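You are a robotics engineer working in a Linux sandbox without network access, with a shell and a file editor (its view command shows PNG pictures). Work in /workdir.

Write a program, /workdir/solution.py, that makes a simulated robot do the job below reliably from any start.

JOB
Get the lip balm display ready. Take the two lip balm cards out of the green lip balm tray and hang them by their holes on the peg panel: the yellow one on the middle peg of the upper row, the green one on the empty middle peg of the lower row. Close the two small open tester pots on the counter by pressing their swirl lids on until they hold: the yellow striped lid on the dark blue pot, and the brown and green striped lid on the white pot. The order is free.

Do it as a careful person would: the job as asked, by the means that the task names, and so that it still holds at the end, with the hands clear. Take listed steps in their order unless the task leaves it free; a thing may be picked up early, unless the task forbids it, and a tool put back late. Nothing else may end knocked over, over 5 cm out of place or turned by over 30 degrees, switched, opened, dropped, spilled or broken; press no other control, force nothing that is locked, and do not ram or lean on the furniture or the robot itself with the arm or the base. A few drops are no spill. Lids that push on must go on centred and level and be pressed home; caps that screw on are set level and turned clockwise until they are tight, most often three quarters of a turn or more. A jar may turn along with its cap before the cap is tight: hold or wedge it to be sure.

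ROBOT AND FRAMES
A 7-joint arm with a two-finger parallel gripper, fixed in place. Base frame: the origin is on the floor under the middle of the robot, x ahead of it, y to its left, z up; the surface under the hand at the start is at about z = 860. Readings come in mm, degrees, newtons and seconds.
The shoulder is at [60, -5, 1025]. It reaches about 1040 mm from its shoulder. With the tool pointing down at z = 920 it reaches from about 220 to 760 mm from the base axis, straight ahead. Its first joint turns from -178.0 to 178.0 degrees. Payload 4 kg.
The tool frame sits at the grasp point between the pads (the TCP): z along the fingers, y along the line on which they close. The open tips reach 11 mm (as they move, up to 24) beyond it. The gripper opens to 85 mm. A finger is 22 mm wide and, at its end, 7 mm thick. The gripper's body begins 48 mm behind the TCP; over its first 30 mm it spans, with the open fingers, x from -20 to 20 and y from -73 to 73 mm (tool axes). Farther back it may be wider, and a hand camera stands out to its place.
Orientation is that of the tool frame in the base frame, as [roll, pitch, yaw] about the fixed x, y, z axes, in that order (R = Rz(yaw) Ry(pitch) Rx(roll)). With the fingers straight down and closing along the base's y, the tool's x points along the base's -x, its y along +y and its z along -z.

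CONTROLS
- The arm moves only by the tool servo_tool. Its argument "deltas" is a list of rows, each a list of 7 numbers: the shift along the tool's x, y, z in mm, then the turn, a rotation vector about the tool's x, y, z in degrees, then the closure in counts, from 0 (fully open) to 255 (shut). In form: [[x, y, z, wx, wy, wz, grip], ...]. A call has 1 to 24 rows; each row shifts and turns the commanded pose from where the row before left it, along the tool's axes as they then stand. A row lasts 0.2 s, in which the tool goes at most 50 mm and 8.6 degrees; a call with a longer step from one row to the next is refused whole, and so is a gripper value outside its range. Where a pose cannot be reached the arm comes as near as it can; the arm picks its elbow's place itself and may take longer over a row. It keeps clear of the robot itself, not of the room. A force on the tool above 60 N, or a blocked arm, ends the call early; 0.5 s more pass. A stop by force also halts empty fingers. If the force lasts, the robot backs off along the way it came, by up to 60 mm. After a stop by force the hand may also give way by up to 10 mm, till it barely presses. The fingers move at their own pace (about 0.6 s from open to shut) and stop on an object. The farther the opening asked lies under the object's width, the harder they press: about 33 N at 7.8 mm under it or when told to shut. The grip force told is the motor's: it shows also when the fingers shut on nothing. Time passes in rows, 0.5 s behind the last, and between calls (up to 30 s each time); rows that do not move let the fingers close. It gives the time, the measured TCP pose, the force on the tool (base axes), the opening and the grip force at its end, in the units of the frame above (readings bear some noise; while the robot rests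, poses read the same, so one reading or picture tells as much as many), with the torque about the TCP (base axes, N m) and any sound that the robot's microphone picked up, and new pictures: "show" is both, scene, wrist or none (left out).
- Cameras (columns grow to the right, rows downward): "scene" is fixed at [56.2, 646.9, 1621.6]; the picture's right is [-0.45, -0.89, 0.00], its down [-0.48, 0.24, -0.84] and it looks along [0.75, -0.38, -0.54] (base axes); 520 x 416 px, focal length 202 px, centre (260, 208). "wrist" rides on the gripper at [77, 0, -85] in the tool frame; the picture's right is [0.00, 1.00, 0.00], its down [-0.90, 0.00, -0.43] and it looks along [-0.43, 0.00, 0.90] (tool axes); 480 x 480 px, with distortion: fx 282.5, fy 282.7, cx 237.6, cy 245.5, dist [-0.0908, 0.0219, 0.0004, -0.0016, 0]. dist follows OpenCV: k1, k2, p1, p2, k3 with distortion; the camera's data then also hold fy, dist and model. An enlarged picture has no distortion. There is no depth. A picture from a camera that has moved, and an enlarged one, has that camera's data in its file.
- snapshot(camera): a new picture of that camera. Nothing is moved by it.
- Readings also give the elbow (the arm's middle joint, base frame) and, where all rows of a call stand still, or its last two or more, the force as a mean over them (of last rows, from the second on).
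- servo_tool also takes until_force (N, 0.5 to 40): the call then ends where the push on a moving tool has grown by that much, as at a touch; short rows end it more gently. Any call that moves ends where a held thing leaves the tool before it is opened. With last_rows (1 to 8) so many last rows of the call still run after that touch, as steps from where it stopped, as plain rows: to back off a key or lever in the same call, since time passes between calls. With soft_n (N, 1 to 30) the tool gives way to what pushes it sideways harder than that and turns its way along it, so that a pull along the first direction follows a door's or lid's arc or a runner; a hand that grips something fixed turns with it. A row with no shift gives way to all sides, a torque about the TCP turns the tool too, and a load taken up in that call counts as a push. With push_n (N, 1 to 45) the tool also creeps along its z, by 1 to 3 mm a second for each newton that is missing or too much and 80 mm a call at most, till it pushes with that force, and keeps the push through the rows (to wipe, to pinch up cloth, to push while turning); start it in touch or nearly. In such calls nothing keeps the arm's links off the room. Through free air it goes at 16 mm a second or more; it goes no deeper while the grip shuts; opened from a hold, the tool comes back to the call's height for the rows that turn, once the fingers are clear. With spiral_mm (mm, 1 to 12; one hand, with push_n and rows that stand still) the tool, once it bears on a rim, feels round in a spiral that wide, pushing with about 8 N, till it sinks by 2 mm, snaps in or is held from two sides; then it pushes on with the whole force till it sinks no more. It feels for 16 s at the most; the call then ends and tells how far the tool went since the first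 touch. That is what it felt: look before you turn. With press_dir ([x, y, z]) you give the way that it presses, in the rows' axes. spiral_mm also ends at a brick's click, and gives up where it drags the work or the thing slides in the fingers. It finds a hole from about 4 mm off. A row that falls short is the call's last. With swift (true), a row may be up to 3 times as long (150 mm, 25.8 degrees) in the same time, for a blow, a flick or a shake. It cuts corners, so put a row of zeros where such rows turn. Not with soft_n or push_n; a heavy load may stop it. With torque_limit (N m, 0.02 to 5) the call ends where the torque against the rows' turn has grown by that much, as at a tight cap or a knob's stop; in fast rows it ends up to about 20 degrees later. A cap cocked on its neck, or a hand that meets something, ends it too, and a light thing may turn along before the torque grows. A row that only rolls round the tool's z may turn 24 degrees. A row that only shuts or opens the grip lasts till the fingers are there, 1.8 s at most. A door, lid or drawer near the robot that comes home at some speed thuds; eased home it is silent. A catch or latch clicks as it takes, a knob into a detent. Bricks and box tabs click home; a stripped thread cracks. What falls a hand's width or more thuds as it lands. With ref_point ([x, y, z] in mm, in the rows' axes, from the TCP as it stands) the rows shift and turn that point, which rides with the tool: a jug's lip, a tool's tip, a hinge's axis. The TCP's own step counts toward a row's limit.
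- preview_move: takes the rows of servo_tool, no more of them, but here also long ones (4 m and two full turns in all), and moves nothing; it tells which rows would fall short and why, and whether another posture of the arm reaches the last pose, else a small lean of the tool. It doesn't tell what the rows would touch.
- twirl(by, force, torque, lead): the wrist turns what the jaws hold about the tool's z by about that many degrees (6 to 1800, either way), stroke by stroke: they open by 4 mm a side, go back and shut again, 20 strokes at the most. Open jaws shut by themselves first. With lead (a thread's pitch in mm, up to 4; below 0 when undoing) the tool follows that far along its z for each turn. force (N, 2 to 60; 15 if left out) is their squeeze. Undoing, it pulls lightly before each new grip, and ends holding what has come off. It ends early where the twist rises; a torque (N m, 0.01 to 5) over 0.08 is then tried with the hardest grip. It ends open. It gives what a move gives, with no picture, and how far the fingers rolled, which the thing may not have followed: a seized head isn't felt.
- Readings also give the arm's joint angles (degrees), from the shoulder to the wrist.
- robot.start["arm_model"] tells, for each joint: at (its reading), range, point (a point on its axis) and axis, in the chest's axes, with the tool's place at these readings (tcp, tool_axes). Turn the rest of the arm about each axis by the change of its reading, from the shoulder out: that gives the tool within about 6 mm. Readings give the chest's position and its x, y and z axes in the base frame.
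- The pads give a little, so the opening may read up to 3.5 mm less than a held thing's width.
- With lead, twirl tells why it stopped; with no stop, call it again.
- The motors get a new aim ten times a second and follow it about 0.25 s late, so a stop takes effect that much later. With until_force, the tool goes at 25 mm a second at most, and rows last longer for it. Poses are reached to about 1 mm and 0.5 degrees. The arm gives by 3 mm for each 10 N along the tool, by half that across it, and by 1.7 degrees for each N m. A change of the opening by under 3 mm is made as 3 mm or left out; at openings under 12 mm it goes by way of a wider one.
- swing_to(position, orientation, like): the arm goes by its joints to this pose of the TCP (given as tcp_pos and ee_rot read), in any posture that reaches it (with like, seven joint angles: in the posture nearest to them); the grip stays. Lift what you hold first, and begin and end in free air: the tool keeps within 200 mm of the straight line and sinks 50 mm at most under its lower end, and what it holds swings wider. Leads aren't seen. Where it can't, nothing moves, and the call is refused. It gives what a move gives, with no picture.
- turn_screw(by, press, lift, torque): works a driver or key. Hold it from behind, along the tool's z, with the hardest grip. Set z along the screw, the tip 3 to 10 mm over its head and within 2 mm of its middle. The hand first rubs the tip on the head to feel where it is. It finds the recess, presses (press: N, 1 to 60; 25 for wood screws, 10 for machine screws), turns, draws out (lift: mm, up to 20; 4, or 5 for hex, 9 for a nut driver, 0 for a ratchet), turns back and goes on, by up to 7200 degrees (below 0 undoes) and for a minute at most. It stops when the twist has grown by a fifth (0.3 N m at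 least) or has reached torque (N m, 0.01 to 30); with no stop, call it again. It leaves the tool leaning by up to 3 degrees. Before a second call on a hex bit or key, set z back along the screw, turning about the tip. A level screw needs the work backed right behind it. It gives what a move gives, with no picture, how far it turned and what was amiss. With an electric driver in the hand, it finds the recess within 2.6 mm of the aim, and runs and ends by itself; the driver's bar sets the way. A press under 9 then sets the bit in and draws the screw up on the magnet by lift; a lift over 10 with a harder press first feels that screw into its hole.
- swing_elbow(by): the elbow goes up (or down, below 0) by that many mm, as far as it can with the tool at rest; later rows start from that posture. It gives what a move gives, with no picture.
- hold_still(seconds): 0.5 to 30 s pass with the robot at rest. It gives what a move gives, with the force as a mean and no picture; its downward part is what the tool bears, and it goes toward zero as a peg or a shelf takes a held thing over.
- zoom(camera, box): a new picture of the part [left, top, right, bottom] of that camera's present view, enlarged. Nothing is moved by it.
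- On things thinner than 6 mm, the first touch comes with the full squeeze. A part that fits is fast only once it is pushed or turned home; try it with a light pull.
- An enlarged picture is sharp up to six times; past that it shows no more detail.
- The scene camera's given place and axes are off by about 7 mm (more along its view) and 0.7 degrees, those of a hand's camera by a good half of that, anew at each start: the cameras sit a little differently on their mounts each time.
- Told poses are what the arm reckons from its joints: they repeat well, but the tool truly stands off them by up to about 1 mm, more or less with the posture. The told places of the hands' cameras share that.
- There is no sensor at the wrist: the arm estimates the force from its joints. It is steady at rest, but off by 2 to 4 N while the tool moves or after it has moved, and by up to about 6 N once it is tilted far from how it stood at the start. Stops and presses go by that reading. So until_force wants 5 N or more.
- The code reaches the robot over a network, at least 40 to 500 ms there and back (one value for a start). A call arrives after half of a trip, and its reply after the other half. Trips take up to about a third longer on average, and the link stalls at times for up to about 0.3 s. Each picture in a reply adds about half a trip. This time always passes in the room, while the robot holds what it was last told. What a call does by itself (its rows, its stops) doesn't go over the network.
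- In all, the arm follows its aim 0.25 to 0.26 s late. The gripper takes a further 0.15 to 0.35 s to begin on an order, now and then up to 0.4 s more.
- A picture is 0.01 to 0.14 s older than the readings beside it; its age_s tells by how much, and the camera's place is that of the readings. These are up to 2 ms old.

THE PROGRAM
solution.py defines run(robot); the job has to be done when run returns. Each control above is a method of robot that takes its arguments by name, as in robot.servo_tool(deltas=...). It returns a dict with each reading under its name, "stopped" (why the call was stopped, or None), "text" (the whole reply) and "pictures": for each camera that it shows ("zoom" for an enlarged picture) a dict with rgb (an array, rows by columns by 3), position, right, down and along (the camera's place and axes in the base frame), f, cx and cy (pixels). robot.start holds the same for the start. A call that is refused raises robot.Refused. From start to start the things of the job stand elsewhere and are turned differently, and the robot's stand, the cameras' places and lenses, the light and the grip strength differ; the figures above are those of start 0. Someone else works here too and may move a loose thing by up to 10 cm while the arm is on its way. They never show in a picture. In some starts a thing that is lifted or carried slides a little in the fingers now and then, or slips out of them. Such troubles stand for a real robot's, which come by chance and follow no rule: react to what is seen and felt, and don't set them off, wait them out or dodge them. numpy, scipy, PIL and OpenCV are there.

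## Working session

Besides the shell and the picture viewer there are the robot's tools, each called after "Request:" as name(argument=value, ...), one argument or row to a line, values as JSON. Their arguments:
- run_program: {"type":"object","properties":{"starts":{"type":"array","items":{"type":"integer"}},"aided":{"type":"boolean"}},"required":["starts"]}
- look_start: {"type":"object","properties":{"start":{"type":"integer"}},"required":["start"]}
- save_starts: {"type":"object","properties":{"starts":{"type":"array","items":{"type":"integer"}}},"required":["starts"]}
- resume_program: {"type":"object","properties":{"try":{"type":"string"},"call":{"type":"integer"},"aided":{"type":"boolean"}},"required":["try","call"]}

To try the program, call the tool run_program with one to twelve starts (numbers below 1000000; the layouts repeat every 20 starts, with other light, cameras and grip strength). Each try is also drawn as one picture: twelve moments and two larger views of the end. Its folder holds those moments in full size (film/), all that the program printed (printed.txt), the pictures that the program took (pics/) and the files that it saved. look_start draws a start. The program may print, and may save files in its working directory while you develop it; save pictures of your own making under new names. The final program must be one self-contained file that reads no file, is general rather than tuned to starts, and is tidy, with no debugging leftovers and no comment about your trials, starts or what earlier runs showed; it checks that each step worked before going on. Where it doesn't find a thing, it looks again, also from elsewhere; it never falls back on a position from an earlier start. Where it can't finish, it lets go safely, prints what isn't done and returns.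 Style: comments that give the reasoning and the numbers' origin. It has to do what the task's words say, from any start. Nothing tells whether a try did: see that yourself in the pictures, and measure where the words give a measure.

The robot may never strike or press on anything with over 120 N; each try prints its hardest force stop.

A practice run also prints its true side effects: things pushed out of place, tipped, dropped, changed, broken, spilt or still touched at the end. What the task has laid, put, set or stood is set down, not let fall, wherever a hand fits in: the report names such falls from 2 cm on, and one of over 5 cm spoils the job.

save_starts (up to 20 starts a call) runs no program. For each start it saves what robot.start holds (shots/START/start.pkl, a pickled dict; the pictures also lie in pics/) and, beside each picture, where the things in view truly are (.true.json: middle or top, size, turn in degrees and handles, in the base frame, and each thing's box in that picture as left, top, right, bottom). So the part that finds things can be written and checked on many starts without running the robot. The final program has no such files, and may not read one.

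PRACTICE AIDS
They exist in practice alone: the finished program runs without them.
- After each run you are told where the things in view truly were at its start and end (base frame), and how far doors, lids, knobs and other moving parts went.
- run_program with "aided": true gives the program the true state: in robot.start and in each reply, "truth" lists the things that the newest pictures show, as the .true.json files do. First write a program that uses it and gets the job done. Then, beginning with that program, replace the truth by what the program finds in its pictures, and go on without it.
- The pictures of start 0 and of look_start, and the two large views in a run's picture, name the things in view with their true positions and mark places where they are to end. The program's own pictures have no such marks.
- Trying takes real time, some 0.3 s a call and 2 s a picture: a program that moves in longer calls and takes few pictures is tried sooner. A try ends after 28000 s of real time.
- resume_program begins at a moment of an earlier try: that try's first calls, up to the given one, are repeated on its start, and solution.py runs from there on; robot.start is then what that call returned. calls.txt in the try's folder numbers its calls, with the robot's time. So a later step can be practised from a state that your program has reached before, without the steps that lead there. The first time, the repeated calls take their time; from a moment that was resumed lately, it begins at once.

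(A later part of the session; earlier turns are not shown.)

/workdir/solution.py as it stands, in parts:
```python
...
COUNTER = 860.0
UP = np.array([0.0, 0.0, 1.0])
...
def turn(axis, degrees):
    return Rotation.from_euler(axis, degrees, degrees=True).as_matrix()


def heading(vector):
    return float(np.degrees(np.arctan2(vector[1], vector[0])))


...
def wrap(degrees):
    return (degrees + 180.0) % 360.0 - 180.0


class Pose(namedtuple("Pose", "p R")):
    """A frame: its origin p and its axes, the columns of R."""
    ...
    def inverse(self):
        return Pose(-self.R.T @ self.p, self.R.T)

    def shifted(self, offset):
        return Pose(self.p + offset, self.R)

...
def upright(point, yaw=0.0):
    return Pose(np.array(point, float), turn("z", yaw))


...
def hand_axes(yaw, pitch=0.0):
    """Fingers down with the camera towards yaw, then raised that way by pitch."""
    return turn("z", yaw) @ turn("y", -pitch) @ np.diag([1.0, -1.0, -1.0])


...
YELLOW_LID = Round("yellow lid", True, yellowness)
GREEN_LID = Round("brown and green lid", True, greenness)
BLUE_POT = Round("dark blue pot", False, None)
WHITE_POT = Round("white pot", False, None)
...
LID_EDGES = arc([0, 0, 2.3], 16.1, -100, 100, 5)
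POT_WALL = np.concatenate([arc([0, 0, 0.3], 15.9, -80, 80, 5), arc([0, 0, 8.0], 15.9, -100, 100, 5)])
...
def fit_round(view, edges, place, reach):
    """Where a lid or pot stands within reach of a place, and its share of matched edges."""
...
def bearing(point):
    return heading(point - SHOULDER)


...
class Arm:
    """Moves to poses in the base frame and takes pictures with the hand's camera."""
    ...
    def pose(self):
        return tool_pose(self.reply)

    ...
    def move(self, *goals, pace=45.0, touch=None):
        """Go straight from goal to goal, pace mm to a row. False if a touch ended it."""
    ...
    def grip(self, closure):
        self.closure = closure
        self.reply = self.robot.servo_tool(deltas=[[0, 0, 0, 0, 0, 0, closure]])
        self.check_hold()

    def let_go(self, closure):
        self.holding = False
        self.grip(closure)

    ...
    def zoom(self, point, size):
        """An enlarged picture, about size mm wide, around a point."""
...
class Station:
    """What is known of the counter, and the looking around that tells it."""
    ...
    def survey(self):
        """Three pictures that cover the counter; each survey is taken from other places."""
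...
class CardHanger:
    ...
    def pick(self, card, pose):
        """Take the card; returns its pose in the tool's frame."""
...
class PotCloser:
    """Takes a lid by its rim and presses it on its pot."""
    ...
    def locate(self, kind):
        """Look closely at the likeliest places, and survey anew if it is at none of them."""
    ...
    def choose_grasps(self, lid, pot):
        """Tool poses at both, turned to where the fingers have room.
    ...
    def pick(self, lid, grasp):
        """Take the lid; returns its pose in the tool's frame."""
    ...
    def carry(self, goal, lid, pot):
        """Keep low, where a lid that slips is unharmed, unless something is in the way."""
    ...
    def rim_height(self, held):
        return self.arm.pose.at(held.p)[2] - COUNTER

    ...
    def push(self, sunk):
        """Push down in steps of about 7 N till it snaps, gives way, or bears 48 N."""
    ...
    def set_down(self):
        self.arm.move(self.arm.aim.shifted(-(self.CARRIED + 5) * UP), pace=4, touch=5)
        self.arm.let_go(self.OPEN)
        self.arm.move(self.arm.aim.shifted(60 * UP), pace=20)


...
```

View /workdir/v/a.png

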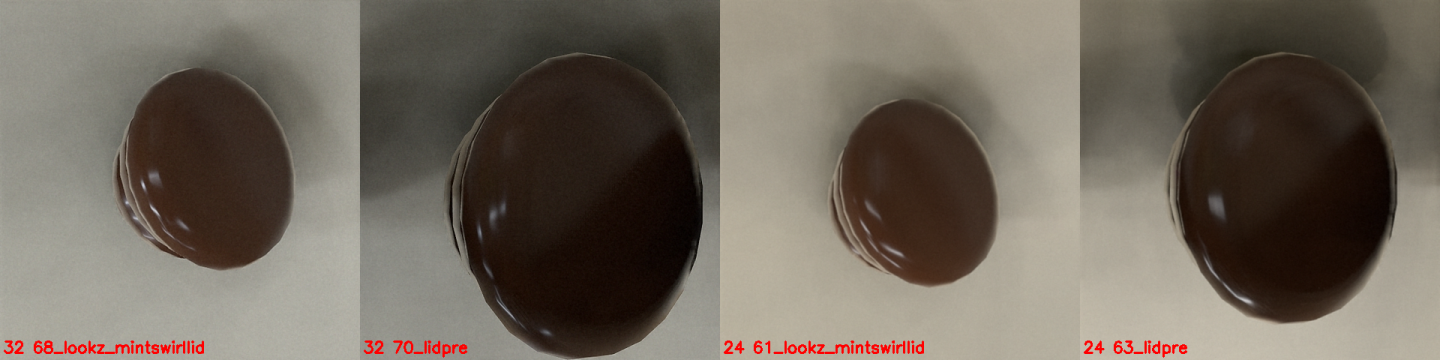

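```bash
cd /workdir && cat > x3.py <<'E'
def run(robot):
    arm=Arm(robot); st=Station(arm); st.survey(); c=PotCloser(st); res=[]
    for lid,pot,n1,n2 in ((GREEN_LID,WHITE_POT,'mint swirl lid','mint lip balm tester'),(YELLOW_LID,BLUE_POT,'lemon swirl lid','lemon lip balm tester')):
        arm.let_go(100)
        for k,n in ((lid,n1),(pot,n2)): c.places[k]=np.r_[SPY.T[n]['centre'][:2],860.]; c.locate(k)
        a,b=c.choose_grasps(lid,pot); held=c.pick(lid,a); c.carry(b.shifted(18*UP),lid,pot)
        yaw=heading(arm.aim.R[:,0]); R=upright([0,0,0],yaw).R; line_=''
        for i,d in enumerate([(0,0),(0,1),(0,-1),(1,0),(-1,0),(0,1.6),(0,-1.6),(0,0),(0,2.2),(0,-2.2),(0,0)]):
            p1=arm.pose; e=p1.at(held.p); v=arm.zoom(e,50); rim,s1=fit_round(v,LID_EDGES,e,2); pl,s2=fit_round(v,POT_WALL,c.places[pot],5)
            print('VIS',np.round((rim-e)@R,2).tolist(),np.round((pl-c.places[pot])@R,2).tolist(),round(s1,2),round(s2,2)); c.places[pot]=pl
            lev=upright(pl-(rim-e)*[1,1,0]+R@[*d,0],yaw)
            def at(x,z,t): return lev*Pose(np.array([x,0,z]),turn('y',t))*held.inverse()
            def rel(): return np.round(lev.inverse().at(arm.pose.at(held.p)),2).tolist(), arm.reply['ft_force']
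            arm.move(at(2.5,18,8),at(2.5,13,8),pace=5); r1=rel()
            arm.move(at(-2.5,13,8),pace=2.5); r2=rel()
            arm.move(at(-1.7,11.5,0),pace=4); r3=rel()
            arm.move(at(-1.7,6,0),pace=1.5,touch=5)
            print('TAP',pot.name[0],d,r1,r2,r3,rel()); line_+=' %.1f'%c.rim_height(held)
            arm.move(at(-1.7,18,0),pace=6); c.places[pot]=c.places[pot]+R@[-1.8,0,0]
        res.append(pot.name[0]+line_)
        c.carry(a.shifted(18*UP),lid,pot); c.set_down()
    print('\n'*8+'\n'.join(res))
E
cat src/[a-g]_*.py x3.py dev_tail.py > solution.py
```

```text
(no output)
```

Request:
run_program(
  starts=[20,25,31],
  aided=true,
)

```text
start 20: the program ran to its end; ended at 82 s after 63 calls; force stops 1, the hardest at 93 N; side effects: tester/cap is still touched; picture: runs/024_start20/film.png
truly, at the start (base frame, mm): lemon lip balm middle [490.0, 385.0, 880.0], turned -89.0 degrees; upper middle peg top [868.0, 160.0, 1360.0], turned -90.0 degrees; mint lip balm middle [490.0, 283.0, 880.0], turned -89.0 degrees; lower middle peg top [845.0, 160.0, 1180.0], turned -90.0 degrees; lemon lip balm tester middle [348.0, 312.0, 866.0], turned -24.0 degrees; mint lip balm tester middle [265.0, 88.0, 866.0], turned -31.0 degrees; price checker switch middle [456.0, -112.0, 899.0], turned to 12.0 degrees (shut -12.0, open 12.0); void key middle [456.0, -190.0, 898.0], slid to -0.0 (shut 0.0, open 3.0); clear key middle [456.0, -250.0, 898.0], slid to -0.0 (shut 0.0, open 3.0); mint swirl lid middle [310.0, 0.0, 873.0], turned -90.0 degrees; returns bin middle [720.0, 108.0, 902.0], turned -90.0 degrees; mint lip balm middle [864.0, -60.0, 1307.0], turned -90.0 degrees; label printer lid middle [648.0, -450.0, 950.0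], turned to -0.0 degrees (shut 0.0, open 110.0); lip balm tray middle [490.0, 278.0, 890.0], turned -90.0 degrees
truly, at the end (base frame, mm): lemon lip balm middle [490.0, 385.0, 880.0], turned -89.0 degrees; upper middle peg top [868.0, 160.0, 1360.0], turned -90.0 degrees; mint lip balm middle [490.0, 283.0, 880.0], turned -89.0 degrees; lower middle peg top [845.0, 160.0, 1180.0], turned -90.0 degrees; lemon lip balm tester middle [348.0, 312.0, 866.0], turned -24.0 degrees; mint lip balm tester middle [247.0, 81.0, 866.0], turned -35.0 degrees; mint swirl lid middle [250.0, 82.0, 886.0], turned -67.0 degrees; lemon swirl lid middle [310.0, 380.0, 873.0], turned -90.0 degrees; lip balm tray middle [490.0, 278.0, 890.0], turned -90.0 degrees; void key middle [456.0, -190.0, 898.0], slid to -0.0 (shut 0.0, open 3.0); top stock chest drawer middle [494.0, 290.0, 744.0], slid to 0.0 (shut 0.0, open 615.0); second stock chest drawer middle [494.0, 290.0, 608.0], slid to 0.0 (shut 0.0, open 615.0); left counter cupboard door middle [229.0, -101.0, 491.0], turned to 0.0 degrees (shut 0.0, open 108.0)
truly, parts that move: price checker switch turns from -12 (shut) to 12 (open) degrees: 12 at the start, 12 to 12 on the way, 12 at the end; void key slides from 0 (shut) to 3 (open) mm: -0 at the start, -0 to -0 on the way, -0 at the end; clear key slides from 0 (shut) to 3 (open) mm: -0 at the start, -0 to -0 on the way, -0 at the end; label printer lid turns from 0 (shut) to 110 (open) degrees: -0 at the start, -0 to -0 on the way, -0 at the end; print key slides from 0 (shut) to 3 (open) mm: -0 at the start, -0 to -0 on the way, -0 at the end; top stock chest drawer slides from 0 (shut) to 615 (open) mm: 0 at the start, 0 to 0 on the way, 0 at the end; left counter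 cupboard door turns from 0 (shut) to 108 (open) degrees: 0 at the start, 0 to 0 on the way, 0 at the end; second stock chest drawer slides from 0 (shut) to 615 (open) mm: 0 at the start, 0 to 0 on the way, 0 at the end
5, 0.4, 0.7]) ([-1.87, 0.36, 11.5], [1.0, 0.8, 0.6]) ([-1.93, -0.17, 10.5], [0.8, 0.9, 1.3])
VIS [0.3, 0.05, 0.0] [-1.4, 0.21, 0.0] 0.81 0.96
TAP w (0, 1.6) ([2.62, -0.17, 13.33], [0.9, 0.4, 1.8]) ([-3.52, 0.03, 13.03], [0.9, 0.5, -0.2]) ([-1.69, 0.09, 13.1], [0.9, -1.2, 4.4]) ([-1.61, 0.28, 13.1], [0.4, -0.6, -1.3])
VIS [0.39, 0.34, 0.0] [-2.44, 1.8, 0.0] 1.0 0.94
Traceback (most recent call last):
<run_path>.Failed: the arm did not get through (stopped in row 3: the force on the tool passed its limit at 93 N (the readings are from after the stop); the commanded pose is now the measured one)
 calls 63 t 82.1

start 25: the program ran to its end; ended at 297 s after 179 calls; force stops 0; side effects: tester was pushed out of place; picture: runs/024_start25/film.png
truly, at the start (base frame, mm): lemon lip balm middle [543.0, 387.0, 880.0], turned -89.0 degrees; upper middle peg top [868.0, 210.0, 1360.0], turned -90.0 degrees; mint lip balm middle [543.0, 285.0, 880.0], turned -89.0 degrees; lower middle peg top [845.0, 210.0, 1180.0], turned -90.0 degrees; lemon lip balm tester middle [326.0, 279.0, 866.0], turned 46.0 degrees; mint lip balm tester middle [191.0, 231.0, 866.0], turned -145.0 degrees; price checker switch middle [456.0, -62.0, 899.0], turned to 12.0 degrees (shut -12.0, open 12.0); void key middle [456.0, -140.0, 898.0], slid to -0.0 (shut 0.0, open 3.0); mint swirl lid middle [310.0, 50.0, 873.0], turned -90.0 degrees; clear key middle [456.0, -200.0, 898.0], slid to -0.0 (shut 0.0, open 3.0); lip balm tray middle [543.0,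 280.0, 890.0], turned -90.0 degrees
truly, at the end (base frame, mm): upper middle peg top [868.0, 210.0, 1360.0], turned -90.0 degrees; mint lip balm middle [543.0, 285.0, 880.0], turned -89.0 degrees; lower middle peg top [845.0, 210.0, 1180.0], turned -90.0 degrees; lemon lip balm tester middle [293.0, 246.0, 866.0], turned -158.0 degrees; mint lip balm tester middle [174.0, 235.0, 866.0], turned -110.0 degrees; lemon swirl lid middle [310.0, 429.0, 873.0], turned -91.0 degrees; top stock chest drawer middle [494.0, 340.0, 744.0], slid to 0.0 (shut 0.0, open 615.0); lip balm tray middle [543.0, 280.0, 890.0], turned -90.0 degrees; mint swirl lid middle [310.0, 49.0, 873.0], turned -92.0 degrees; memo pad middle [610.0, 675.0, 926.0], turned -90.0 degrees; memo pad middle [623.0, 671.0, 926.0], turned -90.0 degrees; second stock chest drawer middle [494.0, 340.0, 608.0], slid to 0.0 (shut 0.0, open 615.0); memo pad box middle [623.0, 688.0, 916.0], turned -90.0 degrees; memo pad middle [636.0, 675.0, 926.0], turned -90.0 degrees; memo pad middle [649.0, 671.0, 926.0], turned -90.0 degrees; memo pad middle [662.0, 675.0, 926.0], turned -90.0 degrees
truly, parts that move: price checker switch turns from -12 (shut) to 12 (open) degrees: 12 at the start, 12 to 12 on the way, 12 at the end; void key slides from 0 (shut) to 3 (open) mm: -0 at the start, -0 to -0 on the way, -0 at the end; clear key slides from 0 (shut) to 3 (open) mm: -0 at the start, -0 to -0 on the way, -0 at the end; label printer lid turns from 0 (shut) to 110 (open) degrees: -0 at the start, -0 to -0 on the way, -0 at the end; print key slides from 0 (shut) to 3 (open) mm: -0 at the start, -0 to -0 on the way, -0 at the end; top stock chest drawer slides from 0 (shut) to 615 (open) mm: 0 at the start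, 0 to 0 on the way, 0 at the end; left counter cupboard door turns from 0 (shut) to 108 (open) degrees: 0 at the start, 0 to 0 on the way, 0 at the end; second stock chest drawer slides from 0 (shut) to 615 (open) mm: 0 at the start, 0 to 0 on the way, 0 at the end






w 10.5 10.8 10.9 10.8 10.8 11.0 12.2 13.9 13.8 13.6 11.0
d 10.3 13.1 12.8 13.0 11.7 11.2 13.6 11.0 10.7 10.7 11.3
 calls 179 t 296.9

start 31: the program ran to its end; ended at 208 s after 179 calls; force stops 0; side effects: tester was pushed out of place; tester was pushed out of place; picture: runs/024_start31/film.png
truly, at the start (base frame, mm): lemon lip balm middle [527.0, 387.0, 880.0], turned -89.0 degrees; upper middle peg top [868.0, 210.0, 1360.0], turned -90.0 degrees; mint lip balm middle [527.0, 285.0, 880.0], turned -89.0 degrees; lower middle peg top [845.0, 210.0, 1180.0], turned -90.0 degrees; lemon lip balm tester middle [383.0, 398.0, 866.0], turned 70.0 degrees; mint lip balm tester middle [399.0, 114.0, 866.0], turned 42.0 degrees; price checker switch middle [456.0, -62.0, 899.0], turned to 12.0 degrees (shut -12.0, open 12.0); void key middle [456.0, -140.0, 898.0], slid to -0.0 (shut 0.0, open 3.0); mint swirl lid middle [310.0, 50.0, 873.0], turned -90.0 degrees; clear key middle [456.0, -200.0, 898.0], slid to -0.0 (shut 0.0, open 3.0); lip balm tray middle [527.0, 280.0, 890.0], turned -90.0 degrees
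truly, at the end (base frame, mm): lemon lip balm middle [527.0, 387.0, 880.0], turned -89.0 degrees; upper middle peg top [868.0, 210.0, 1360.0], turned -90.0 degrees; mint lip balm middle [527.0, 285.0, 880.0], turned -89.0 degrees; lower middle peg top [845.0, 210.0, 1180.0], turned -90.0 degrees; lemon lip balm tester middle [344.0, 362.0, 866.0], turned 71.0 degrees; mint lip balm tester middle [362.0, 98.0, 866.0], turned 95.0 degrees; lemon swirl lid middle [308.0, 431.0, 873.0], turned -90.0 degrees; lip balm tray middle [527.0, 280.0, 890.0], turned -90.0 degrees; top stock chest drawer middle [494.0, 340.0, 744.0], slid to 0.0 (shut 0.0, open 615.0); mint swirl lid middle [308.0, 50.0, 873.0], turned -91.0 degrees; memo pad middle [610.0, 675.0, 926.0], turned -90.0 degrees; second stock chest drawer middle [494.0, 340.0, 608.0], slid to 0.0 (shut 0.0, open 615.0); memo pad middle [623.0, 671.0, 926.0], turned -90.0 degrees; memo pad box middle [623.0, 688.0, 916.0], turned -90.0 degrees; memo pad middle [636.0, 675.0, 926.0], turned -90.0 degrees; memo pad middle [649.0, 671.0, 926.0], turned -90.0 degrees
truly, parts that move: price checker switch turns from -12 (shut) to 12 (open) degrees: 12 at the start, 12 to 12 on the way, 12 at the end; void key slides from 0 (shut) to 3 (open) mm: -0 at the start, -0 to -0 on the way, -0 at the end; clear key slides from 0 (shut) to 3 (open) mm: -0 at the start, -0 to -0 on the way, -0 at the end; label printer lid turns from 0 (shut) to 110 (open) degrees: -0 at the start, -0 to -0 on the way, -0 at the end; print key slides from 0 (shut) to 3 (open) mm: -0 at the start, -0 to -0 on the way, -0 at the end; top stock chest drawer slides from 0 (shut) to 615 (open) mm: 0 at the start, 0 to 0 on the way, 0 at the end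; left counter cupboard door turns from 0 (shut) to 108 (open) degrees: 0 at the start, 0 to 0 on the way, 0 at the end; second stock chest drawer slides from 0 (shut) to 615 (open) mm: 0 at the start, 0 to 0 on the way, 0 at the end






w 10.4 10.6 10.6 10.7 13.1 10.7 13.1 10.7 10.7 13.2 10.6
d 10.4 12.9 10.5 12.9 10.3 13.1 10.3 10.7 13.1 10.5 13.2
 calls 179 t 208.2
```

```bash
cd /workdir && grep -E "^(TAP|VIS)" runs/024_start20/log.txt; grep -B8 Traceback runs/024_start20/log.txt | cut -c1-220;  for s in 25 31; do echo == $s; grep -E "^(TAP|VIS)" runs/024_start$s/log.txt | tr -d '[](),' ; done
```

```text
VIS [0.38, 0.01, 0.0] [-0.63, -0.86, 0.0] 0.84 0.9
TAP w (0, 0) ([2.02, 0.01, 12.33], [0.1, 0.3, 1.2]) ([-2.6, -0.79, 12.71], [0.2, 1.2, -0.1]) ([-1.97, -0.15, 11.5], [0.0, 1.3, -0.6]) ([-1.7, -0.05, 10.6], [0.2, 1.0, 0.0])
VIS [0.47, -0.18, 0.0] [0.15, -0.04, 0.0] 1.0 0.89
TAP w (0, 1) ([1.79, -0.55, 13.11], [0.6, -0.2, 0.4]) ([-2.49, -0.11, 12.81], [0.1, 0.2, 0.6]) ([-2.95, -0.56, 10.9], [-0.6, 1.0, 0.0]) ([-2.37, -0.48, 10.6], [-0.4, 1.3, 0.6])
VIS [-0.51, -0.28, 0.0] [-1.23, 0.73, 0.0] 1.0 0.93
TAP w (0, -1) ([2.2, -0.49, 13.41], [0.4, 1.1, -0.3]) ([-2.77, 0.26, 13.31], [0.5, 1.0, -0.7]) ([-2.18, -0.48, 11.2], [-0.1, 1.2, -0.4]) ([-1.84, -0.2, 10.7], [-0.1, 1.1, -0.1])
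VIS [0.03, 0.04, 0.0] [0.56, -0.78, 0.0] 0.81 0.9
TAP w (1, 0) ([2.07, -0.11, 12.73], [-0.5, 0.0, 0.4]) ([-2.83, 0.28, 13.02], [-0.3, -0.1, 0.3]) ([-2.07, -0.46, 11.1], [-0.3, -0.6, -0.9]) ([-1.66, -0.57, 10.6], [-0.1, -0.4, 0.4])
VIS [0.49, -0.15, 0.0] [1.38, -0.24, 0.0] 0.81 0.94
TAP w (-1, 0) ([2.03, -0.73, 12.61], [-0.2, -0.4, 1.5]) ([-3.32, -0.26, 12.71], [0.5, 0.4, 0.7]) ([-1.87, 0.36, 11.5], [1.0, 0.8, 0.6]) ([-1.93, -0.17, 10.5], [0.8, 0.9, 1.3])
VIS [0.3, 0.05, 0.0] [-1.4, 0.21, 0.0] 0.81 0.96
TAP w (0, 1.6) ([2.62, -0.17, 13.33], [0.9, 0.4, 1.8]) ([-3.52, 0.03, 13.03], [0.9, 0.5, -0.2]) ([-1.69, 0.09, 13.1], [0.9, -1.2, 4.4]) ([-1.61, 0.28, 13.1], [0.4, -0.6, -1.3])
VIS [0.39, 0.34, 0.0] [-2.44, 1.8, 0.0] 1.0 0.94
  58 run servo t77.4 p[254.6, 85.4, 898.9] r[179.9, -0.1, 23.3] F[0.4, -0.6, -1.3] w32.3 g26.6 q[37, 0, 13, 139, 0, 41, 0] stopped in row 3: the force on the tool changed by as much as was aske  
TAP w (0, 1.6) ([2.62, -0.17, 13.33], [0.9, 0.4, 1.8]) ([-3.52, 0.03, 13.03], [0.9, 0.5, -0.2]) ([-1.69, 0.09, 13.1], [0.9, -1.2, 4.4]) ([-1.61, 0.28, 13.1], [0.4, -0.6, -1.3])
  59 run servo t78.2 p[253.9, 85.0, 903.5] r[179.9, -0.1, 23.3] F[-0.5, 0.1, -2.4] w32.3 g27.0 q[37, 0, 13, 138, 0, 42, 0]   
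  60 run zoom
VIS [0.39, 0.34, 0.0] [-2.44, 1.8, 0.0] 1.0 0.94
  61 run servo t80.0 p[258.5, 84.4, 898.9] r[-179.8, 7.9, 23.3] F[-0.7, 1.3, 1.7] w32.3 g26.5 q[35, 7, 14, 132, -2, 49, 4]   
  62 run servo t81.0 p[253.7, 83.0, 898.9] r[-179.9, 7.8, 23.3] F[0.4, 0.6, 0.3] w32.3 g26.7 q[36, 6, 14, 133, -2, 49, 3]   
  63 run servo t82.1 p[252.1, 82.6, 898.5] r[-179.9, 5.9, 23.4] F[-0.1, 1.2, 0.6] w32.3 g27.0 q[36, 4, 14, 135, -1, 47, 2] stopped in row 3: the force on the tool passed its limit at 93 N (the   
Traceback (most recent call last):
== 25
VIS 0.43 -0.22 0.0 -0.94 -0.32 0.0 0.78 0.97
TAP w 0 0 2.43 -0.41 12.71 2.5 1.2 0.3 -2.42 0.85 13.3 2.2 0.6 -0.2 -1.71 1.27 11.8 0.6 0.9 -1.1 -0.92 0.68 10.5 0.9 1.2 0.3
VIS -0.38 -0.65 0.0 -0.28 -0.5 0.0 0.81 0.96
TAP w 0 1 3.09 0.22 13.0 0.6 1.0 2.2 -2.51 0.23 13.1 0.9 1.9 -0.4 -1.35 1.26 12.0 1.2 0.8 -1.5 -1.05 1.26 10.8 0.6 1.5 -0.5
VIS 0.2 -1.0 0.0 0.43 1.51 0.0 0.72 0.94
TAP w 0 -1 2.8 0.78 12.3 1.6 2.8 1.6 -2.0 0.49 12.7 1.3 1.9 2.2 -0.95 1.14 11.3 0.8 0.8 0.0 -1.35 0.75 10.9 1.1 1.1 1.0
VIS 0.01 -0.71 0.0 0.03 0.16 0.0 0.72 0.94
TAP w 1 0 2.34 -0.07 12.71 0.3 1.1 -1.0 -1.96 0.04 13.01 0.5 -0.1 -1.2 -1.45 0.55 11.3 0.6 1.4 -0.7 -1.35 1.0 10.8 0.8 1.1 -0.3
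VIS 0.02 -0.38 0.0 0.66 0.51 0.0 0.72 0.94
TAP w -1 0 2.2 -0.07 12.82 0.6 0.6 -0.6 -2.51 0.59 12.81 1.1 1.2 -0.5 -1.86 0.58 11.5 1.3 1.4 -0.1 -1.5 0.72 10.8 0.4 1.8 0.5
VIS 0.04 -0.27 0.0 -1.01 0.59 0.0 0.72 0.94
TAP w 0 1.6 2.43 -0.58 13.11 0.8 1.5 2.6 -2.52 -0.22 13.4 0.6 1.9 1.0 -1.97 0.59 11.5 0.1 1.5 -1.0 -1.61 0.69 11.0 -0.1 0.8 -0.6
VIS 0.41 -0.47 0.0 0.11 2.26 0.0 0.72 0.94
TAP w 0 -1.6 2.94 0.16 12.62 1.2 1.3 2.7 -2.62 -0.53 12.51 2.0 1.6 0.2 -1.66 0.25 12.3 0.1 0.7 3.1 -1.86 0.45 12.2 -0.2 0.9 -0.6
VIS 0.46 -0.26 0.0 0.54 -0.9 0.0 0.62 0.99
TAP w 0 0 3.25 0.49 13.7 1.0 1.2 3.7 -1.55 -0.15 13.8 1.5 1.6 2.4 -1.28 0.76 14.5 -0.2 0.8 8.4 -0.83 0.56 13.9 0.2 0.9 -0.1
VIS 0.07 -0.62 0.0 1.34 0.48 0.0 0.44 0.94
TAP w 0 2.2 2.57 0.16 14.0 0.6 1.3 3.6 -1.88 -0.22 13.89 1.5 1.3 2.0 -1.06 0.86 13.7 0.0 0.9 4.8 -1.11 0.41 13.8 0.7 1.4 -0.9
VIS -0.15 -0.6 0.0 -0.49 -0.09 0.0 0.78 0.93
TAP w 0 -2.2 3.23 0.53 13.4 0.5 -0.3 0.2 -1.57 0.04 13.6 0.6 0.2 -1.1 -1.15 0.83 13.7 -0.5 1.3 5.1 -1.41 0.97 13.6 -0.1 2.7 -0.8
VIS -0.02 -0.4 0.0 0.91 -0.25 0.0 0.79 0.88
TAP w 0 0 2.57 -0.21 13.11 1.9 1.6 -0.5 -2.13 -0.2 13.41 2.6 1.0 -1.8 -1.48 0.23 12.7 1.4 0.3 -1.1 -1.33 0.18 11.0 1.4 0.2 -0.6
VIS 0.46 -0.16 0.0 -0.43 0.42 0.0 0.82 0.81
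TAP d 0 0 2.15 -0.6 13.19 1.1 1.2 1.6 -1.54 -0.03 13.58 1.3 1.7 0.1 -1.08 0.02 11.7 -0.1 0.8 0.2 -0.85 -0.12 10.3 -0.3 0.3 1.1
VIS -0.42 0.16 0.0 -0.74 0.07 0.0 0.76 0.81
TAP d 0 1 2.88 -0.06 12.86 0.7 1.2 0.0 -2.29 -0.45 12.76 1.1 1.1 -1.0 -1.2 0.2 13.1 0.6 1.3 1.5 -0.8 0.31 13.1 1.1 1.6 -1.1
VIS 0.21 -0.13 0.0 -5.59 0.69 0.0 0.76 0.5
TAP d 0 -1 2.88 -0.46 12.68 0.1 0.8 -0.1 -2.08 0.13 12.67 1.2 0.9 0.7 -1.29 0.09 12.8 0.8 1.3 3.1 -1.68 0.31 12.8 0.5 1.1 0.5
VIS 0.3 0.01 0.0 -3.68 -1.05 0.0 0.76 0.74
TAP d 1 0 3.18 -0.35 12.97 0.1 0.6 1.0 -2.39 0.4 13.07 0.4 0.5 -0.8 -1.3 -0.01 13.0 0.6 0.8 4.2 -1.27 0.2 13.0 0.6 1.6 -0.1
VIS -0.01 -0.04 0.0 -3.24 0.91 0.0 0.79 0.71
TAP d -1 0 3.08 -0.11 13.07 0.4 2.4 0.3 -2.36 0.35 13.27 0.1 2.3 0.7 -2.12 -0.14 11.6 0.7 1.4 -0.3 -0.69 -0.19 11.7 -0.6 2.3 0.7
VIS 0.42 -0.1 0.0 -2.55 -0.13 0.0 0.73 0.82
TAP d 0 1.6 3.23 -0.41 12.88 0.5 1.4 2.6 -2.16 -0.32 12.57 0.4 2.6 3.6 -1.33 -0.24 11.4 -0.1 2.3 2.0 -0.9 -0.29 11.2 0.4 1.8 1.9
VIS 0.32 -0.27 0.0 -6.19 1.44 0.0 0.79 0.44
TAP d 0 -1.6 3.34 0.0 16.05 -0.7 -0.2 6.9 -1.44 0.07 15.16 0.7 1.6 4.9 -1.39 -0.09 13.3 0.3 1.9 4.7 -0.98 0.2 13.6 0.9 2.1 0.5
VIS 0.34 0.04 0.0 1.6 0.05 0.0 0.73 0.86
TAP d 0 0 2.22 -0.52 12.88 0.8 2.4 -0.1 -2.93 0.18 12.48 0.0 1.5 -1.1 -1.68 -0.13 11.6 0.3 1.6 -0.9 -1.67 -0.04 11.0 0.1 1.3 -0.3
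VIS 0.15 -0.0 0.0 -1.02 -0.16 0.0 0.79 0.88
TAP d 0 2.2 1.59 -0.75 13.17 1.2 -0.3 0.8 -2.54 -0.83 12.66 0.6 0.0 -0.7 -2.99 -0.28 11.5 1.1 1.3 -0.7 -2.14 -0.43 10.7 1.1 1.5 0.1
VIS 0.07 -0.16 0.0 -1.69 1.55 0.0 0.79 0.83
TAP d 0 -2.2 2.15 -0.33 14.17 1.4 1.8 1.3 -2.66 -0.47 13.87 1.7 1.9 0.5 -3.03 -0.25 11.5 2.1 0.4 -0.4 -2.39 -0.33 10.7 2.4 0.5 0.7
VIS -0.33 -0.07 0.0 -1.7 -2.28 0.0 0.79 0.88
TAP d 0 0 1.18 -0.7 12.58 1.2 1.3 0.6 -3.72 0.01 12.68 0.8 2.0 -0.3 -2.41 -0.1 11.5 1.3 0.5 -0.6 -2.27 -0.2 11.3 1.3 0.6 0.7
== 31
VIS -0.11 0.04 0.0 -0.68 0.12 0.0 0.86 0.86
TAP w 0 0 2.51 -0.16 13.39 0.6 1.6 -1.2 -3.21 0.08 12.79 1.3 0.1 0.0 -2.0 -0.38 11.3 -0.3 1.5 0.0 -1.91 -0.41 10.4 0.0 1.6 0.6
VIS 0.23 -0.1 0.0 -0.01 -0.61 0.0 0.78 0.86
TAP w 0 1 2.56 -0.44 13.09 -1.0 0.1 -0.9 -2.84 -0.52 12.99 -1.5 1.1 -0.7 -1.9 -0.18 11.8 0.7 1.8 0.5 -1.95 -0.18 10.6 1.2 2.6 1.4
VIS -0.01 0.26 0.0 -0.33 0.93 0.0 0.78 0.85
TAP w 0 -1 2.14 -0.79 13.68 0.0 1.8 2.1 -3.35 -0.65 12.98 -0.5 0.9 0.1 -2.56 -0.54 11.9 -1.2 2.9 -1.0 -2.26 -0.45 10.6 -0.7 1.6 -1.4
VIS 0.38 -0.1 0.0 -0.23 -1.77 0.0 0.86 0.9
TAP w 1 0 1.2 -0.3 12.48 0.0 -0.3 0.8 -3.59 0.06 12.88 0.3 1.6 -0.8 -3.61 -0.7 11.5 -0.6 -0.6 -1.8 -3.36 -0.89 10.7 -0.9 -1.3 -1.4
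VIS 0.2 -0.14 0.0 -0.51 -0.73 0.0 0.83 0.93
TAP w -1 0 1.73 -0.4 12.58 -0.1 1.8 0.8 -3.91 -0.43 12.68 -0.2 -0.2 -1.1 -2.46 -1.07 13.1 1.5 0.8 5.0 -2.55 -1.04 13.1 2.2 1.3 -0.9
VIS 0.25 0.26 0.0 -3.54 0.21 0.0 0.81 0.92
TAP w 0 1.6 0.68 -0.53 12.79 2.3 0.5 -1.0 -3.86 -0.04 12.99 0.4 0.2 -3.0 -3.55 -0.7 11.9 -0.5 -0.1 -0.4 -2.98 -0.53 10.7 0.0 0.5 -0.9
VIS 0.17 0.19 0.0 -1.51 0.69 0.0 0.83 0.96
TAP w 0 -1.6 0.97 0.01 13.69 0.8 1.8 3.0 -3.89 0.12 12.68 0.5 0.3 -1.3 -2.85 -0.3 13.1 0.5 0.2 4.3 -3.07 -0.32 13.1 -0.9 0.1 -0.7
VIS 0.44 -0.02 0.0 -3.84 -1.92 0.0 0.81 0.89
TAP w 0 0 0.97 -0.4 13.09 -0.5 1.1 -0.5 -3.95 -0.1 13.08 -0.3 0.4 -1.6 -2.99 -0.36 11.6 -1.0 -0.4 -0.8 -2.83 -0.47 10.7 -0.1 0.2 0.7
VIS 0.49 0.08 0.0 -1.99 -0.36 0.0 0.83 0.89
TAP w 0 2.2 0.48 -0.68 13.99 1.3 0.9 -0.9 -4.88 -0.75 13.1 0.4 2.2 -0.5 -4.35 -0.75 11.9 -0.1 0.9 -1.4 -4.08 -0.43 10.7 -0.3 1.2 -0.2
VIS 0.24 0.03 0.0 -2.71 1.56 0.0 0.84 0.93
TAP w 0 -2.2 0.5 -0.05 15.2 -1.3 1.2 4.3 -3.25 -0.37 14.88 0.9 1.5 4.2 -4.09 -0.8 13.1 -1.5 0.7 3.0 -3.82 -0.85 13.2 -1.1 0.5 -0.5
VIS 0.11 0.11 0.0 -2.67 -0.68 0.0 0.78 0.94
TAP w 0 0 0.14 -0.22 13.58 0.2 0.7 0.1 -5.28 -0.21 12.69 -0.8 -0.7 0.0 -4.79 0.45 11.3 0.0 1.5 -2.1 -4.29 -0.57 10.6 1.6 2.0 -1.0
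VIS -0.53 -0.06 0.0 -0.39 -0.3 0.0 0.85 0.86
TAP d 0 0 0.22 1.3 14.08 0.7 1.3 0.6 -4.54 1.08 12.48 1.2 1.7 -0.6 -4.36 1.2 10.8 0.8 -0.2 -0.1 -4.06 1.1 10.39 0.8 0.1 0.2
VIS -0.07 0.06 0.0 -2.08 1.07 0.0 0.88 0.9
TAP d 0 1 1.06 1.44 14.48 -0.2 0.2 2.8 -3.8 1.88 14.28 0.5 1.4 4.3 -3.93 1.62 12.9 0.4 -0.2 3.9 -4.13 1.54 12.9 -0.4 0.1 0.3
VIS 0.18 0.22 0.0 -3.13 -0.02 0.0 0.8 0.82
TAP d 0 -1 -0.07 1.55 13.08 -0.6 -0.3 0.1 -4.89 1.85 13.18 1.1 -0.2 -1.0 -4.4 1.43 11.79 0.5 1.2 -1.1 -3.96 1.32 10.5 1.1 0.4 -0.2
VIS -0.16 0.22 0.0 -2.75 0.31 0.0 0.85 0.89
TAP d 1 0 0.23 1.8 13.98 0.0 0.5 -0.1 -4.53 1.79 12.68 0.6 0.4 1.3 -3.86 1.71 12.9 -1.3 1.0 3.3 -3.95 1.77 12.9 -1.4 0.9 0.1
VIS -0.23 -0.05 0.0 -3.77 3.29 0.0 0.78 0.88
TAP d -1 0 0.86 1.54 14.17 0.6 1.6 1.3 -5.51 1.34 12.48 0.1 -0.2 -0.9 -3.81 1.63 12.0 1.1 0.9 -1.3 -4.3 1.53 10.3 0.0 0.2 -1.7
VIS 0.28 -0.12 0.0 -3.5 1.69 0.0 0.78 0.79
TAP d 0 1.6 0.3 1.45 14.88 -0.3 1.4 2.4 -4.74 1.48 14.98 0.5 2.7 1.2 -3.73 1.51 13.1 2.4 2.5 3.0 -3.9 1.76 13.1 1.5 1.7 -0.9
VIS 0.07 0.01 0.0 -2.97 -0.01 0.0 0.75 0.76
TAP d 0 -1.6 -0.24 1.39 12.98 -0.5 1.7 -1.3 -5.28 1.64 13.08 -0.9 0.1 -2.0 -4.21 1.52 11.59 -1.3 1.3 0.5 -4.04 1.41 10.3 0.0 0.4 0.5
VIS 0.27 0.34 0.0 -2.38 -0.09 0.0 0.8 0.88
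TAP d 0 0 0.64 1.25 14.28 0.7 1.3 1.3 -5.13 1.64 12.19 0.8 0.6 -1.0 -3.91 1.19 11.4 0.3 -0.4 -0.2 -3.61 1.31 10.7 0.0 0.0 0.6
VIS -0.12 0.28 0.0 -3.21 1.36 0.0 0.82 0.83
TAP d 0 2.2 0.34 1.16 14.67 0.3 0.7 4.8 -4.53 1.67 14.47 1.5 1.4 2.6 -3.79 1.71 13.1 -0.7 1.9 3.1 -3.66 1.56 13.1 -0.5 2.1 -0.6
VIS 0.24 0.01 0.0 -2.59 0.49 0.0 0.72 0.73
TAP d 0 -2.2 -0.64 1.85 12.18 0.3 0.6 -1.1 -5.26 1.41 12.78 0.2 0.7 -0.3 -5.05 1.72 11.39 0.7 0.8 -1.5 -3.7 1.44 10.5 0.6 0.9 0.3
VIS 0.31 -0.28 0.0 -3.41 -0.54 0.0 0.85 0.9
TAP d 0 0 0.07 1.46 15.08 -1.0 1.3 3.6 -4.31 2.03 14.88 -0.5 0.7 4.3 -3.83 1.67 13.2 0.3 1.5 2.2 -3.94 1.57 13.2 0.4 0.8 0.4
```

```bash
cd /workdir && grep -A42 -m1 "^VIS" runs/024_start31/log.txt | grep -v zoom | cut -c1-190; head -c 1500 runs/024_start31/calls.txt; grep -n "as much as" -r runs/*/printed.txt runs/*/log.txt | awk '{ if (length($0)>330) print }' | head -3 | cut -c1-900
```

```text
VIS [-0.11, 0.04, 0.0] [-0.68, 0.12, 0.0] 0.86 0.86
  25 run servo t38.1 p[404.1, 115.1, 900.4] r[179.9, 8.0, 18.5] F[0.6, 1.6, -1.2] w31.6 g42.9 q[32, 24, 19, 108, -8, 58, 9]   
  26 run servo t39.3 p[398.6, 113.5, 899.8] r[179.9, 8.0, 18.5] F[1.3, 0.1, 0.0] w31.6 g43.0 q[32, 23, 19, 109, -8, 58, 9]   
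  27 run servo t40.9 p[396.3, 112.1, 898.5] r[-179.8, -0.1, 18.4] F[-0.3, 1.5, 0.0] w31.6 g43.2 q[33, 18, 19, 117, -8, 46, 9]   
  28 run servo t42.1 p[396.4, 112.1, 897.6] r[-179.8, -0.1, 18.4] F[0.0, 1.6, 0.6] w31.6 g42.4 q[33, 18, 19, 117, -8, 46, 9] stopped in row 3: the force on the tool changed by as much as was
TAP w (0, 0) ([2.51, -0.16, 13.39], [0.6, 1.6, -1.2]) ([-3.21, 0.08, 12.79], [1.3, 0.1, 0.0]) ([-2.0, -0.38, 11.3], [-0.3, 1.5, 0.0]) ([-1.91, -0.41, 10.4], [0.0, 1.6, 0.6])
  29 run servo t43.0 p[396.3, 111.9, 905.5] r[-179.8, -0.1, 18.4] F[-1.8, 0.7, -2.2] w31.6 g42.5 q[33, 17, 19, 116, -8, 48, 9]   
VIS [0.23, -0.1, 0.0] [-0.01, -0.61, 0.0] 0.78 0.86
  31 run servo t44.9 p[402.0, 114.6, 900.1] r[-180.0, 7.9, 18.4] F[-1.0, 0.1, -0.9] w31.6 g42.6 q[32, 23, 18, 108, -8, 58, 9]   
  32 run servo t46.1 p[396.9, 112.8, 900.0] r[-180.0, 7.9, 18.4] F[-1.5, 1.1, -0.7] w31.6 g43.4 q[32, 23, 18, 109, -8, 57, 9]   
  33 run servo t47.6 p[394.0, 112.2, 899.0] r[-180.0, -0.3, 18.4] F[0.7, 1.8, 0.5] w31.6 g42.0 q[33, 17, 18, 117, -8, 46, 8]   
  34 run servo t48.8 p[394.0, 112.2, 897.8] r[-180.0, -0.2, 18.4] F[1.2, 2.6, 1.4] w31.6 g42.6 q[33, 18, 18, 117, -8, 46, 8] stopped in row 3: the force on the tool changed by as much as was
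TAP w (0, 1) ([2.56, -0.44, 13.09], [-1.0, 0.1, -0.9]) ([-2.84, -0.52, 12.99], [-1.5, 1.1, -0.7]) ([-1.9, -0.18, 11.8], [0.7, 1.8, 0.5]) ([-1.95, -0.18, 10.6], [1.2, 2.6, 1.4])
  35 run servo t49.8 p[393.6, 111.9, 904.8] r[-180.0, -0.2, 18.4] F[-0.4, 1.8, 0.2] w31.6 g42.7 q[33, 17, 18, 117, -7, 47, 8]   
VIS [-0.01, 0.26, 0.0] [-0.33, 0.93, 0.0] 0.78 0.85
  37 run servo t51.6 p[400.3, 112.1, 900.7] r[-179.9, 7.7, 18.5] F[0.0, 1.8, 2.1] w31.6 g42.2 q[32, 23, 18, 109, -8, 57, 9]   
  38 run servo t52.8 p[395.1, 110.5, 900.0] r[-179.9, 7.8, 18.4] F[-0.5, 0.9, 0.1] w31.6 g42.2 q[32, 22, 18, 110, -8, 57, 9]   
  39 run servo t54.4 p[392.2, 109.7, 899.1] r[-180.0, -0.2, 18.4] F[-1.2, 2.9, -1.0] w31.6 g42.7 q[32, 17, 18, 118, -7, 46, 8]   
  40 run servo t55.5 p[392.5, 109.9, 897.8] r[-180.0, -0.1, 18.4] F[-0.7, 1.6, -1.4] w31.6 g42.4 q[32, 17, 18, 118, -7, 46, 8] stopped in row 3: the force on the tool changed by as much as w
TAP w (0, -1) ([2.14, -0.79, 13.68], [0.0, 1.8, 2.1]) ([-3.35, -0.65, 12.98], [-0.5, 0.9, 0.1]) ([-2.56, -0.54, 11.9], [-1.2, 2.9, -1.0]) ([-2.26, -0.45, 10.6], [-0.7, 1.6, -1.4])
  41 run servo t56.5 p[392.0, 110.1, 905.1] r[-180.0, -0.1, 18.5] F[-0.3, 0.2, -1.6] w31.6 g42.5 q[33, 16, 18, 117, -7, 47, 8]   
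VIS [0.38, -0.1, 0.0] [-0.23, -1.77, 0.0] 0.86 0.9
  43 run servo t58.4 p[398.1, 111.4, 899.5] r[-179.8, 7.8, 18.4] F[0.0, -0.3, 0.8] w31.6 g42.3 q[31, 23, 18, 109, -8, 57, 9]   
  44 run servo t59.5 p[393.4, 110.2, 899.9] r[-179.8, 7.7, 18.4] F[0.3, 1.6, -0.8] w31.6 g42.2 q[31, 22, 18, 110, -8, 57, 9]   
  45 run servo t60.9 p[390.1, 108.5, 898.7] r[179.8, 0.0, 18.7] F[-0.6, -0.6, -1.8] w31.6 g42.6 q[32, 17, 18, 118, -7, 46, 8]   
  46 run servo t62.0 p[390.4, 108.4, 897.9] r[179.8, 0.0, 18.7] F[-0.9, -1.3, -1.4] w31.6 g42.5 q[32, 17, 18, 118, -7, 46, 8] stopped in row 3: the force on the tool changed by as much as wa
TAP w (1, 0) ([1.2, -0.3, 12.48], [0.0, -0.3, 0.8]) ([-3.59, 0.06, 12.88], [0.3, 1.6, -0.8]) ([-3.61, -0.7, 11.5], [-0.6, -0.6, -1.8]) ([-3.36, -0.89, 10.7], [-0.9, -1.3, -1.4])
  47 run servo t63.0 p[390.8, 108.6, 904.7] r[179.8, 0.0, 18.7] F[-0.7, -0.4, -2.6] w31.6 g42.5 q[32, 16, 18, 117, -6, 47, 8]   
VIS [0.2, -0.14, 0.0] [-0.51, -0.73, 0.0] 0.83 0.93
  49 run servo t64.6 p[394.9, 109.6, 899.6] r[-180.0, 7.8, 18.6] F[-0.1, 1.8, 0.8] w31.6 g43.0 q[31, 22, 17, 110, -7, 57, 8]   
  50 run servo t65.8 p[389.5, 107.8, 899.7] r[179.9, 7.7, 18.6] F[-0.2, -0.2, -1.1] w31.6 g42.5 q[31, 22, 17, 111, -7, 56, 8]   
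  51 run servo t67.2 p[387.5, 106.4, 900.3] r[180.0, -0.3, 18.6] F[1.5, 0.8, 5.0] w31.6 g42.3 q[32, 16, 17, 118, -7, 46, 8]   
  52 run servo t68.4 p[387.4, 106.4, 900.3] r[180.0, -0.3, 18.6] F[2.2, 1.3, -0.9] w31.6 g42.5 q[32, 16, 17, 118, -7, 46, 8] stopped in row 3: the force on the tool changed by as much as was
TAP w (-1, 0) ([1.73, -0.4, 12.58], [-0.1, 1.8, 0.8]) ([-3.91, -0.43, 12.68], [-0.2, -0.2, -1.1]) ([-2.46, -1.07, 13.1], [1.5, 0.8, 5.0]) ([-2.55, -1.04, 13.1], [2.2, 1.3, -0.9])
  53 run servo t69.1 p[386.8, 106.8, 905.1] r[180.0, -0.3, 18.5] F[0.5, 0.8, -2.2] w31.6 g42.7 q[32, 16, 17, 118, -6, 47, 8]   
VIS [0.25, 0.26, 0.0] [-3.54, 0.21, 0.0] 0.81 0.92
  55 run servo t70.8 p[389.4, 109.2, 899.8] r[179.8, 8.0, 18.6] F[2.3, 0.5, -1.0] w31.6 g42.4 q[31, 22, 17, 110, -7, 57, 8]   
  56 run servo t72.0 p[384.9, 108.2, 900.0] r[179.8, 7.9, 18.6] F[0.4, 0.2, -3.0] w31.6 g42.2 q[31, 21, 17, 111, -7, 56, 8]   
1 1.3 s servo_tool
2 8.8 s swing_to
3 8.9 s snapshot
4 11.6 s swing_to
5 11.7 s snapshot
6 14.4 s swing_to
7 14.5 s snapshot
8 16.0 s servo_tool
9 20.9 s servo_tool
10 21.0 s snapshot
11 21.8 s zoom
12 25.6 s servo_tool
13 25.7 s snapshot
14 26.5 s zoom
15 27.4 s servo_tool
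16 29.3 s servo_tool
17 29.4 s zoom
18 31.8 s servo_tool
19 31.9 s zoom
20 33.8 s servo_tool
21 33.9 s zoom
22 34.9 s servo_tool
23 36.2 s servo_tool
24 36.3 s zoom
25 38.1 s servo_tool
26 39.3 s servo_tool
27 40.9 s servo_tool
28 42.1 s servo_tool
29 43.0 s servo_tool
30 43.1 s zoom
31 44.9 s servo_tool
32 46.1 s servo_tool
33 47.6 s servo_tool
34 48.8 s servo_tool
35 49.8 s servo_tool
36 49.8 s zoom
37 51.6 s servo_tool
38 52.8 s servo_tool
39 54.4 s servo_tool
40 55.5 s servo_tool
41 56.5 s servo_tool
42 56.5 s zoom
43 58.4 s servo_tool
44 59.5 s servo_tool
45 60.9 s servo_tool
46 62.0 s servo_tool
47 63.0 s servo_tool
48 63.0 s zoom
49 64.6 s servo_tool
50 65.8 s servo_tool
51 67.2 s servo_tool
52 68.4 s servo_tool
53 69.1 s servo_tool
54 69.2 s zoom
55 70.8 s servo_tool
56 72.0 s servo_tool
57 73.6 s servo_tool
58 74.7 s servo_tool
59 75.7 s servo_tool
60 75.8 s zoom
61 77.4 s servo_tool
62 78.5 s servo_tool
63 79.9 s servo_tool
64 81.1 s servo_tool
65 81.8 s servo_tool
66 81.9 s zoom
67 83.5 s servo_tool
68 84.7 s servo_tool
69 86.2 s servo_tool
70 87.4 s servo_tool
71 88.3 s servo_tool
72 88.4 s zoom
73 90.0 s servo_tool
74 91.2 s servo_tool
75 92.8 s servo_tool
76 93.9 s servo_tool
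77 94.8 s servo_runs/007_start0/printed.txt:5:go [340, 200, 862] -> [339.7, 199.6, 870.9] [-180.0, 0.0, 45.2] F [-1.5, 1.2, 1.9] M [-0.19, -0.16, -0.04] w 85.1 0.1 q [30.8, 19.9, -5.6, 120.2, 2.9, 40.1, 6.8] t 15.6 stopped in row 19: the force on the tool changed by as much as was asked; the commanded pose now lies on the row's line, as far along as the tool got
runs/007_start0/printed.txt:10:go [340, 200, 862] -> [339.8, 200.0, 880.5] [-180.0, 0.0, 45.1] F [-2.0, 1.0, 2.3] M [0.03, -0.29, -0.03] w 52.4 0.1 q [30.6, 18.8, -5.9, 119.3, 2.8, 42.0, 6.9] t 20.8 stopped in row 9: the force on the tool changed by as much as was asked; the commanded pose now lies on the row's line, as far along as the tool got
runs/007_start0/printed.txt:15:go [340, 200, 862] -> [340.7, 200.4, 883.5] [179.8, -0.1, 44.8] F [0.5, 0.1, 1.7] M [-0.05, 0.06, -0.08] w 32.5 0.0 q [30.8, 18.5, -5.9, 119.1, 3.1, 42.5, 6.1] t 25.6 stopped in row 8: the force on the tool changed by as much as was asked; the commanded pose now lies on the row's line, as far along as the tool got
```

```bash
cd /workdir && cat > x4.py <<'E'
def run(robot):
    arm=Arm(robot); st=Station(arm); st.survey(); c=PotCloser(st); res=[]
    for lid,pot,n1,n2 in ((GREEN_LID,WHITE_POT,'mint swirl lid','mint lip balm tester'),(YELLOW_LID,BLUE_POT,'lemon swirl lid','lemon lip balm tester')):
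        arm.let_go(100)
        for k,n in ((lid,n1),(pot,n2)): c.places[k]=np.r_[SPY.T[n]['centre'][:2],860.]; c.locate(k)
        a,b=c.choose_grasps(lid,pot); held=c.pick(lid,a); c.carry(b.shifted(18*UP),lid,pot)
        yaw=heading(arm.aim.R[:,0]); R=upright([0,0,0],yaw).R; line_=''; pl=c.places[pot]
        other=yaw+(90 if wrap(yaw-bearing(pl))<0 else -90)
        def at(tips,yaw=yaw,y=0): return upright(pl,yaw)*Pose(np.array([0,y,tips+23.5]),hand_axes(0))
        for i,d in enumerate([(1.5,1.5),(-2,1),(0,-2.5),(2.5,0),(-1,-1)]):
            pl,s2=fit_round(arm.zoom(pl+10*UP,50),POT_WALL,pl,3)
            arm.move(at(2.7+16).shifted(R@[*d,0]),pace=5); arm.move(at(2.7+6).shifted(R@[*d,0]),pace=1.5,touch=5); h0=arm.pose.p[2]-COUNTER-26.2
            arm.let_go(110)
            for y in (yaw,other):
                arm.move(at(3,y),pace=20); arm.grip(255); w=arm.reply['grip_width']; arm.let_go(110); arm.zoom(pl+10*UP,50)
            arm.move(at(45,other),at(45),pace=20); arm.grip(255)
            arm.move(at(30,y=3.5*(i%2)),pace=2,touch=5); h1=arm.pose.p[2]-COUNTER-23.8; arm.zoom(pl+30*UP,60)
            line_+=' %.1f/%.1f'%(h0,h1); print('CEN',d,h0,h1,w,s2)
            if i==4: c.push(5.0); line_+=' pressed'; 
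            arm.move(at(45),pace=20); arm.grip(110); arm.move(at(2.7+10.5),pace=15); arm.grip(255); arm.move(at(2.7+22),pace=10); arm.zoom(pl+15*UP,60)
        res.append(pot.name[0]+line_)
        arm.holding=True; c.set_down()
    print('\n'*8+'\n'.join(res))
E
cat src/[a-g]_*.py x4.py dev_tail.py > solution.py
```

```text
(no output)
```

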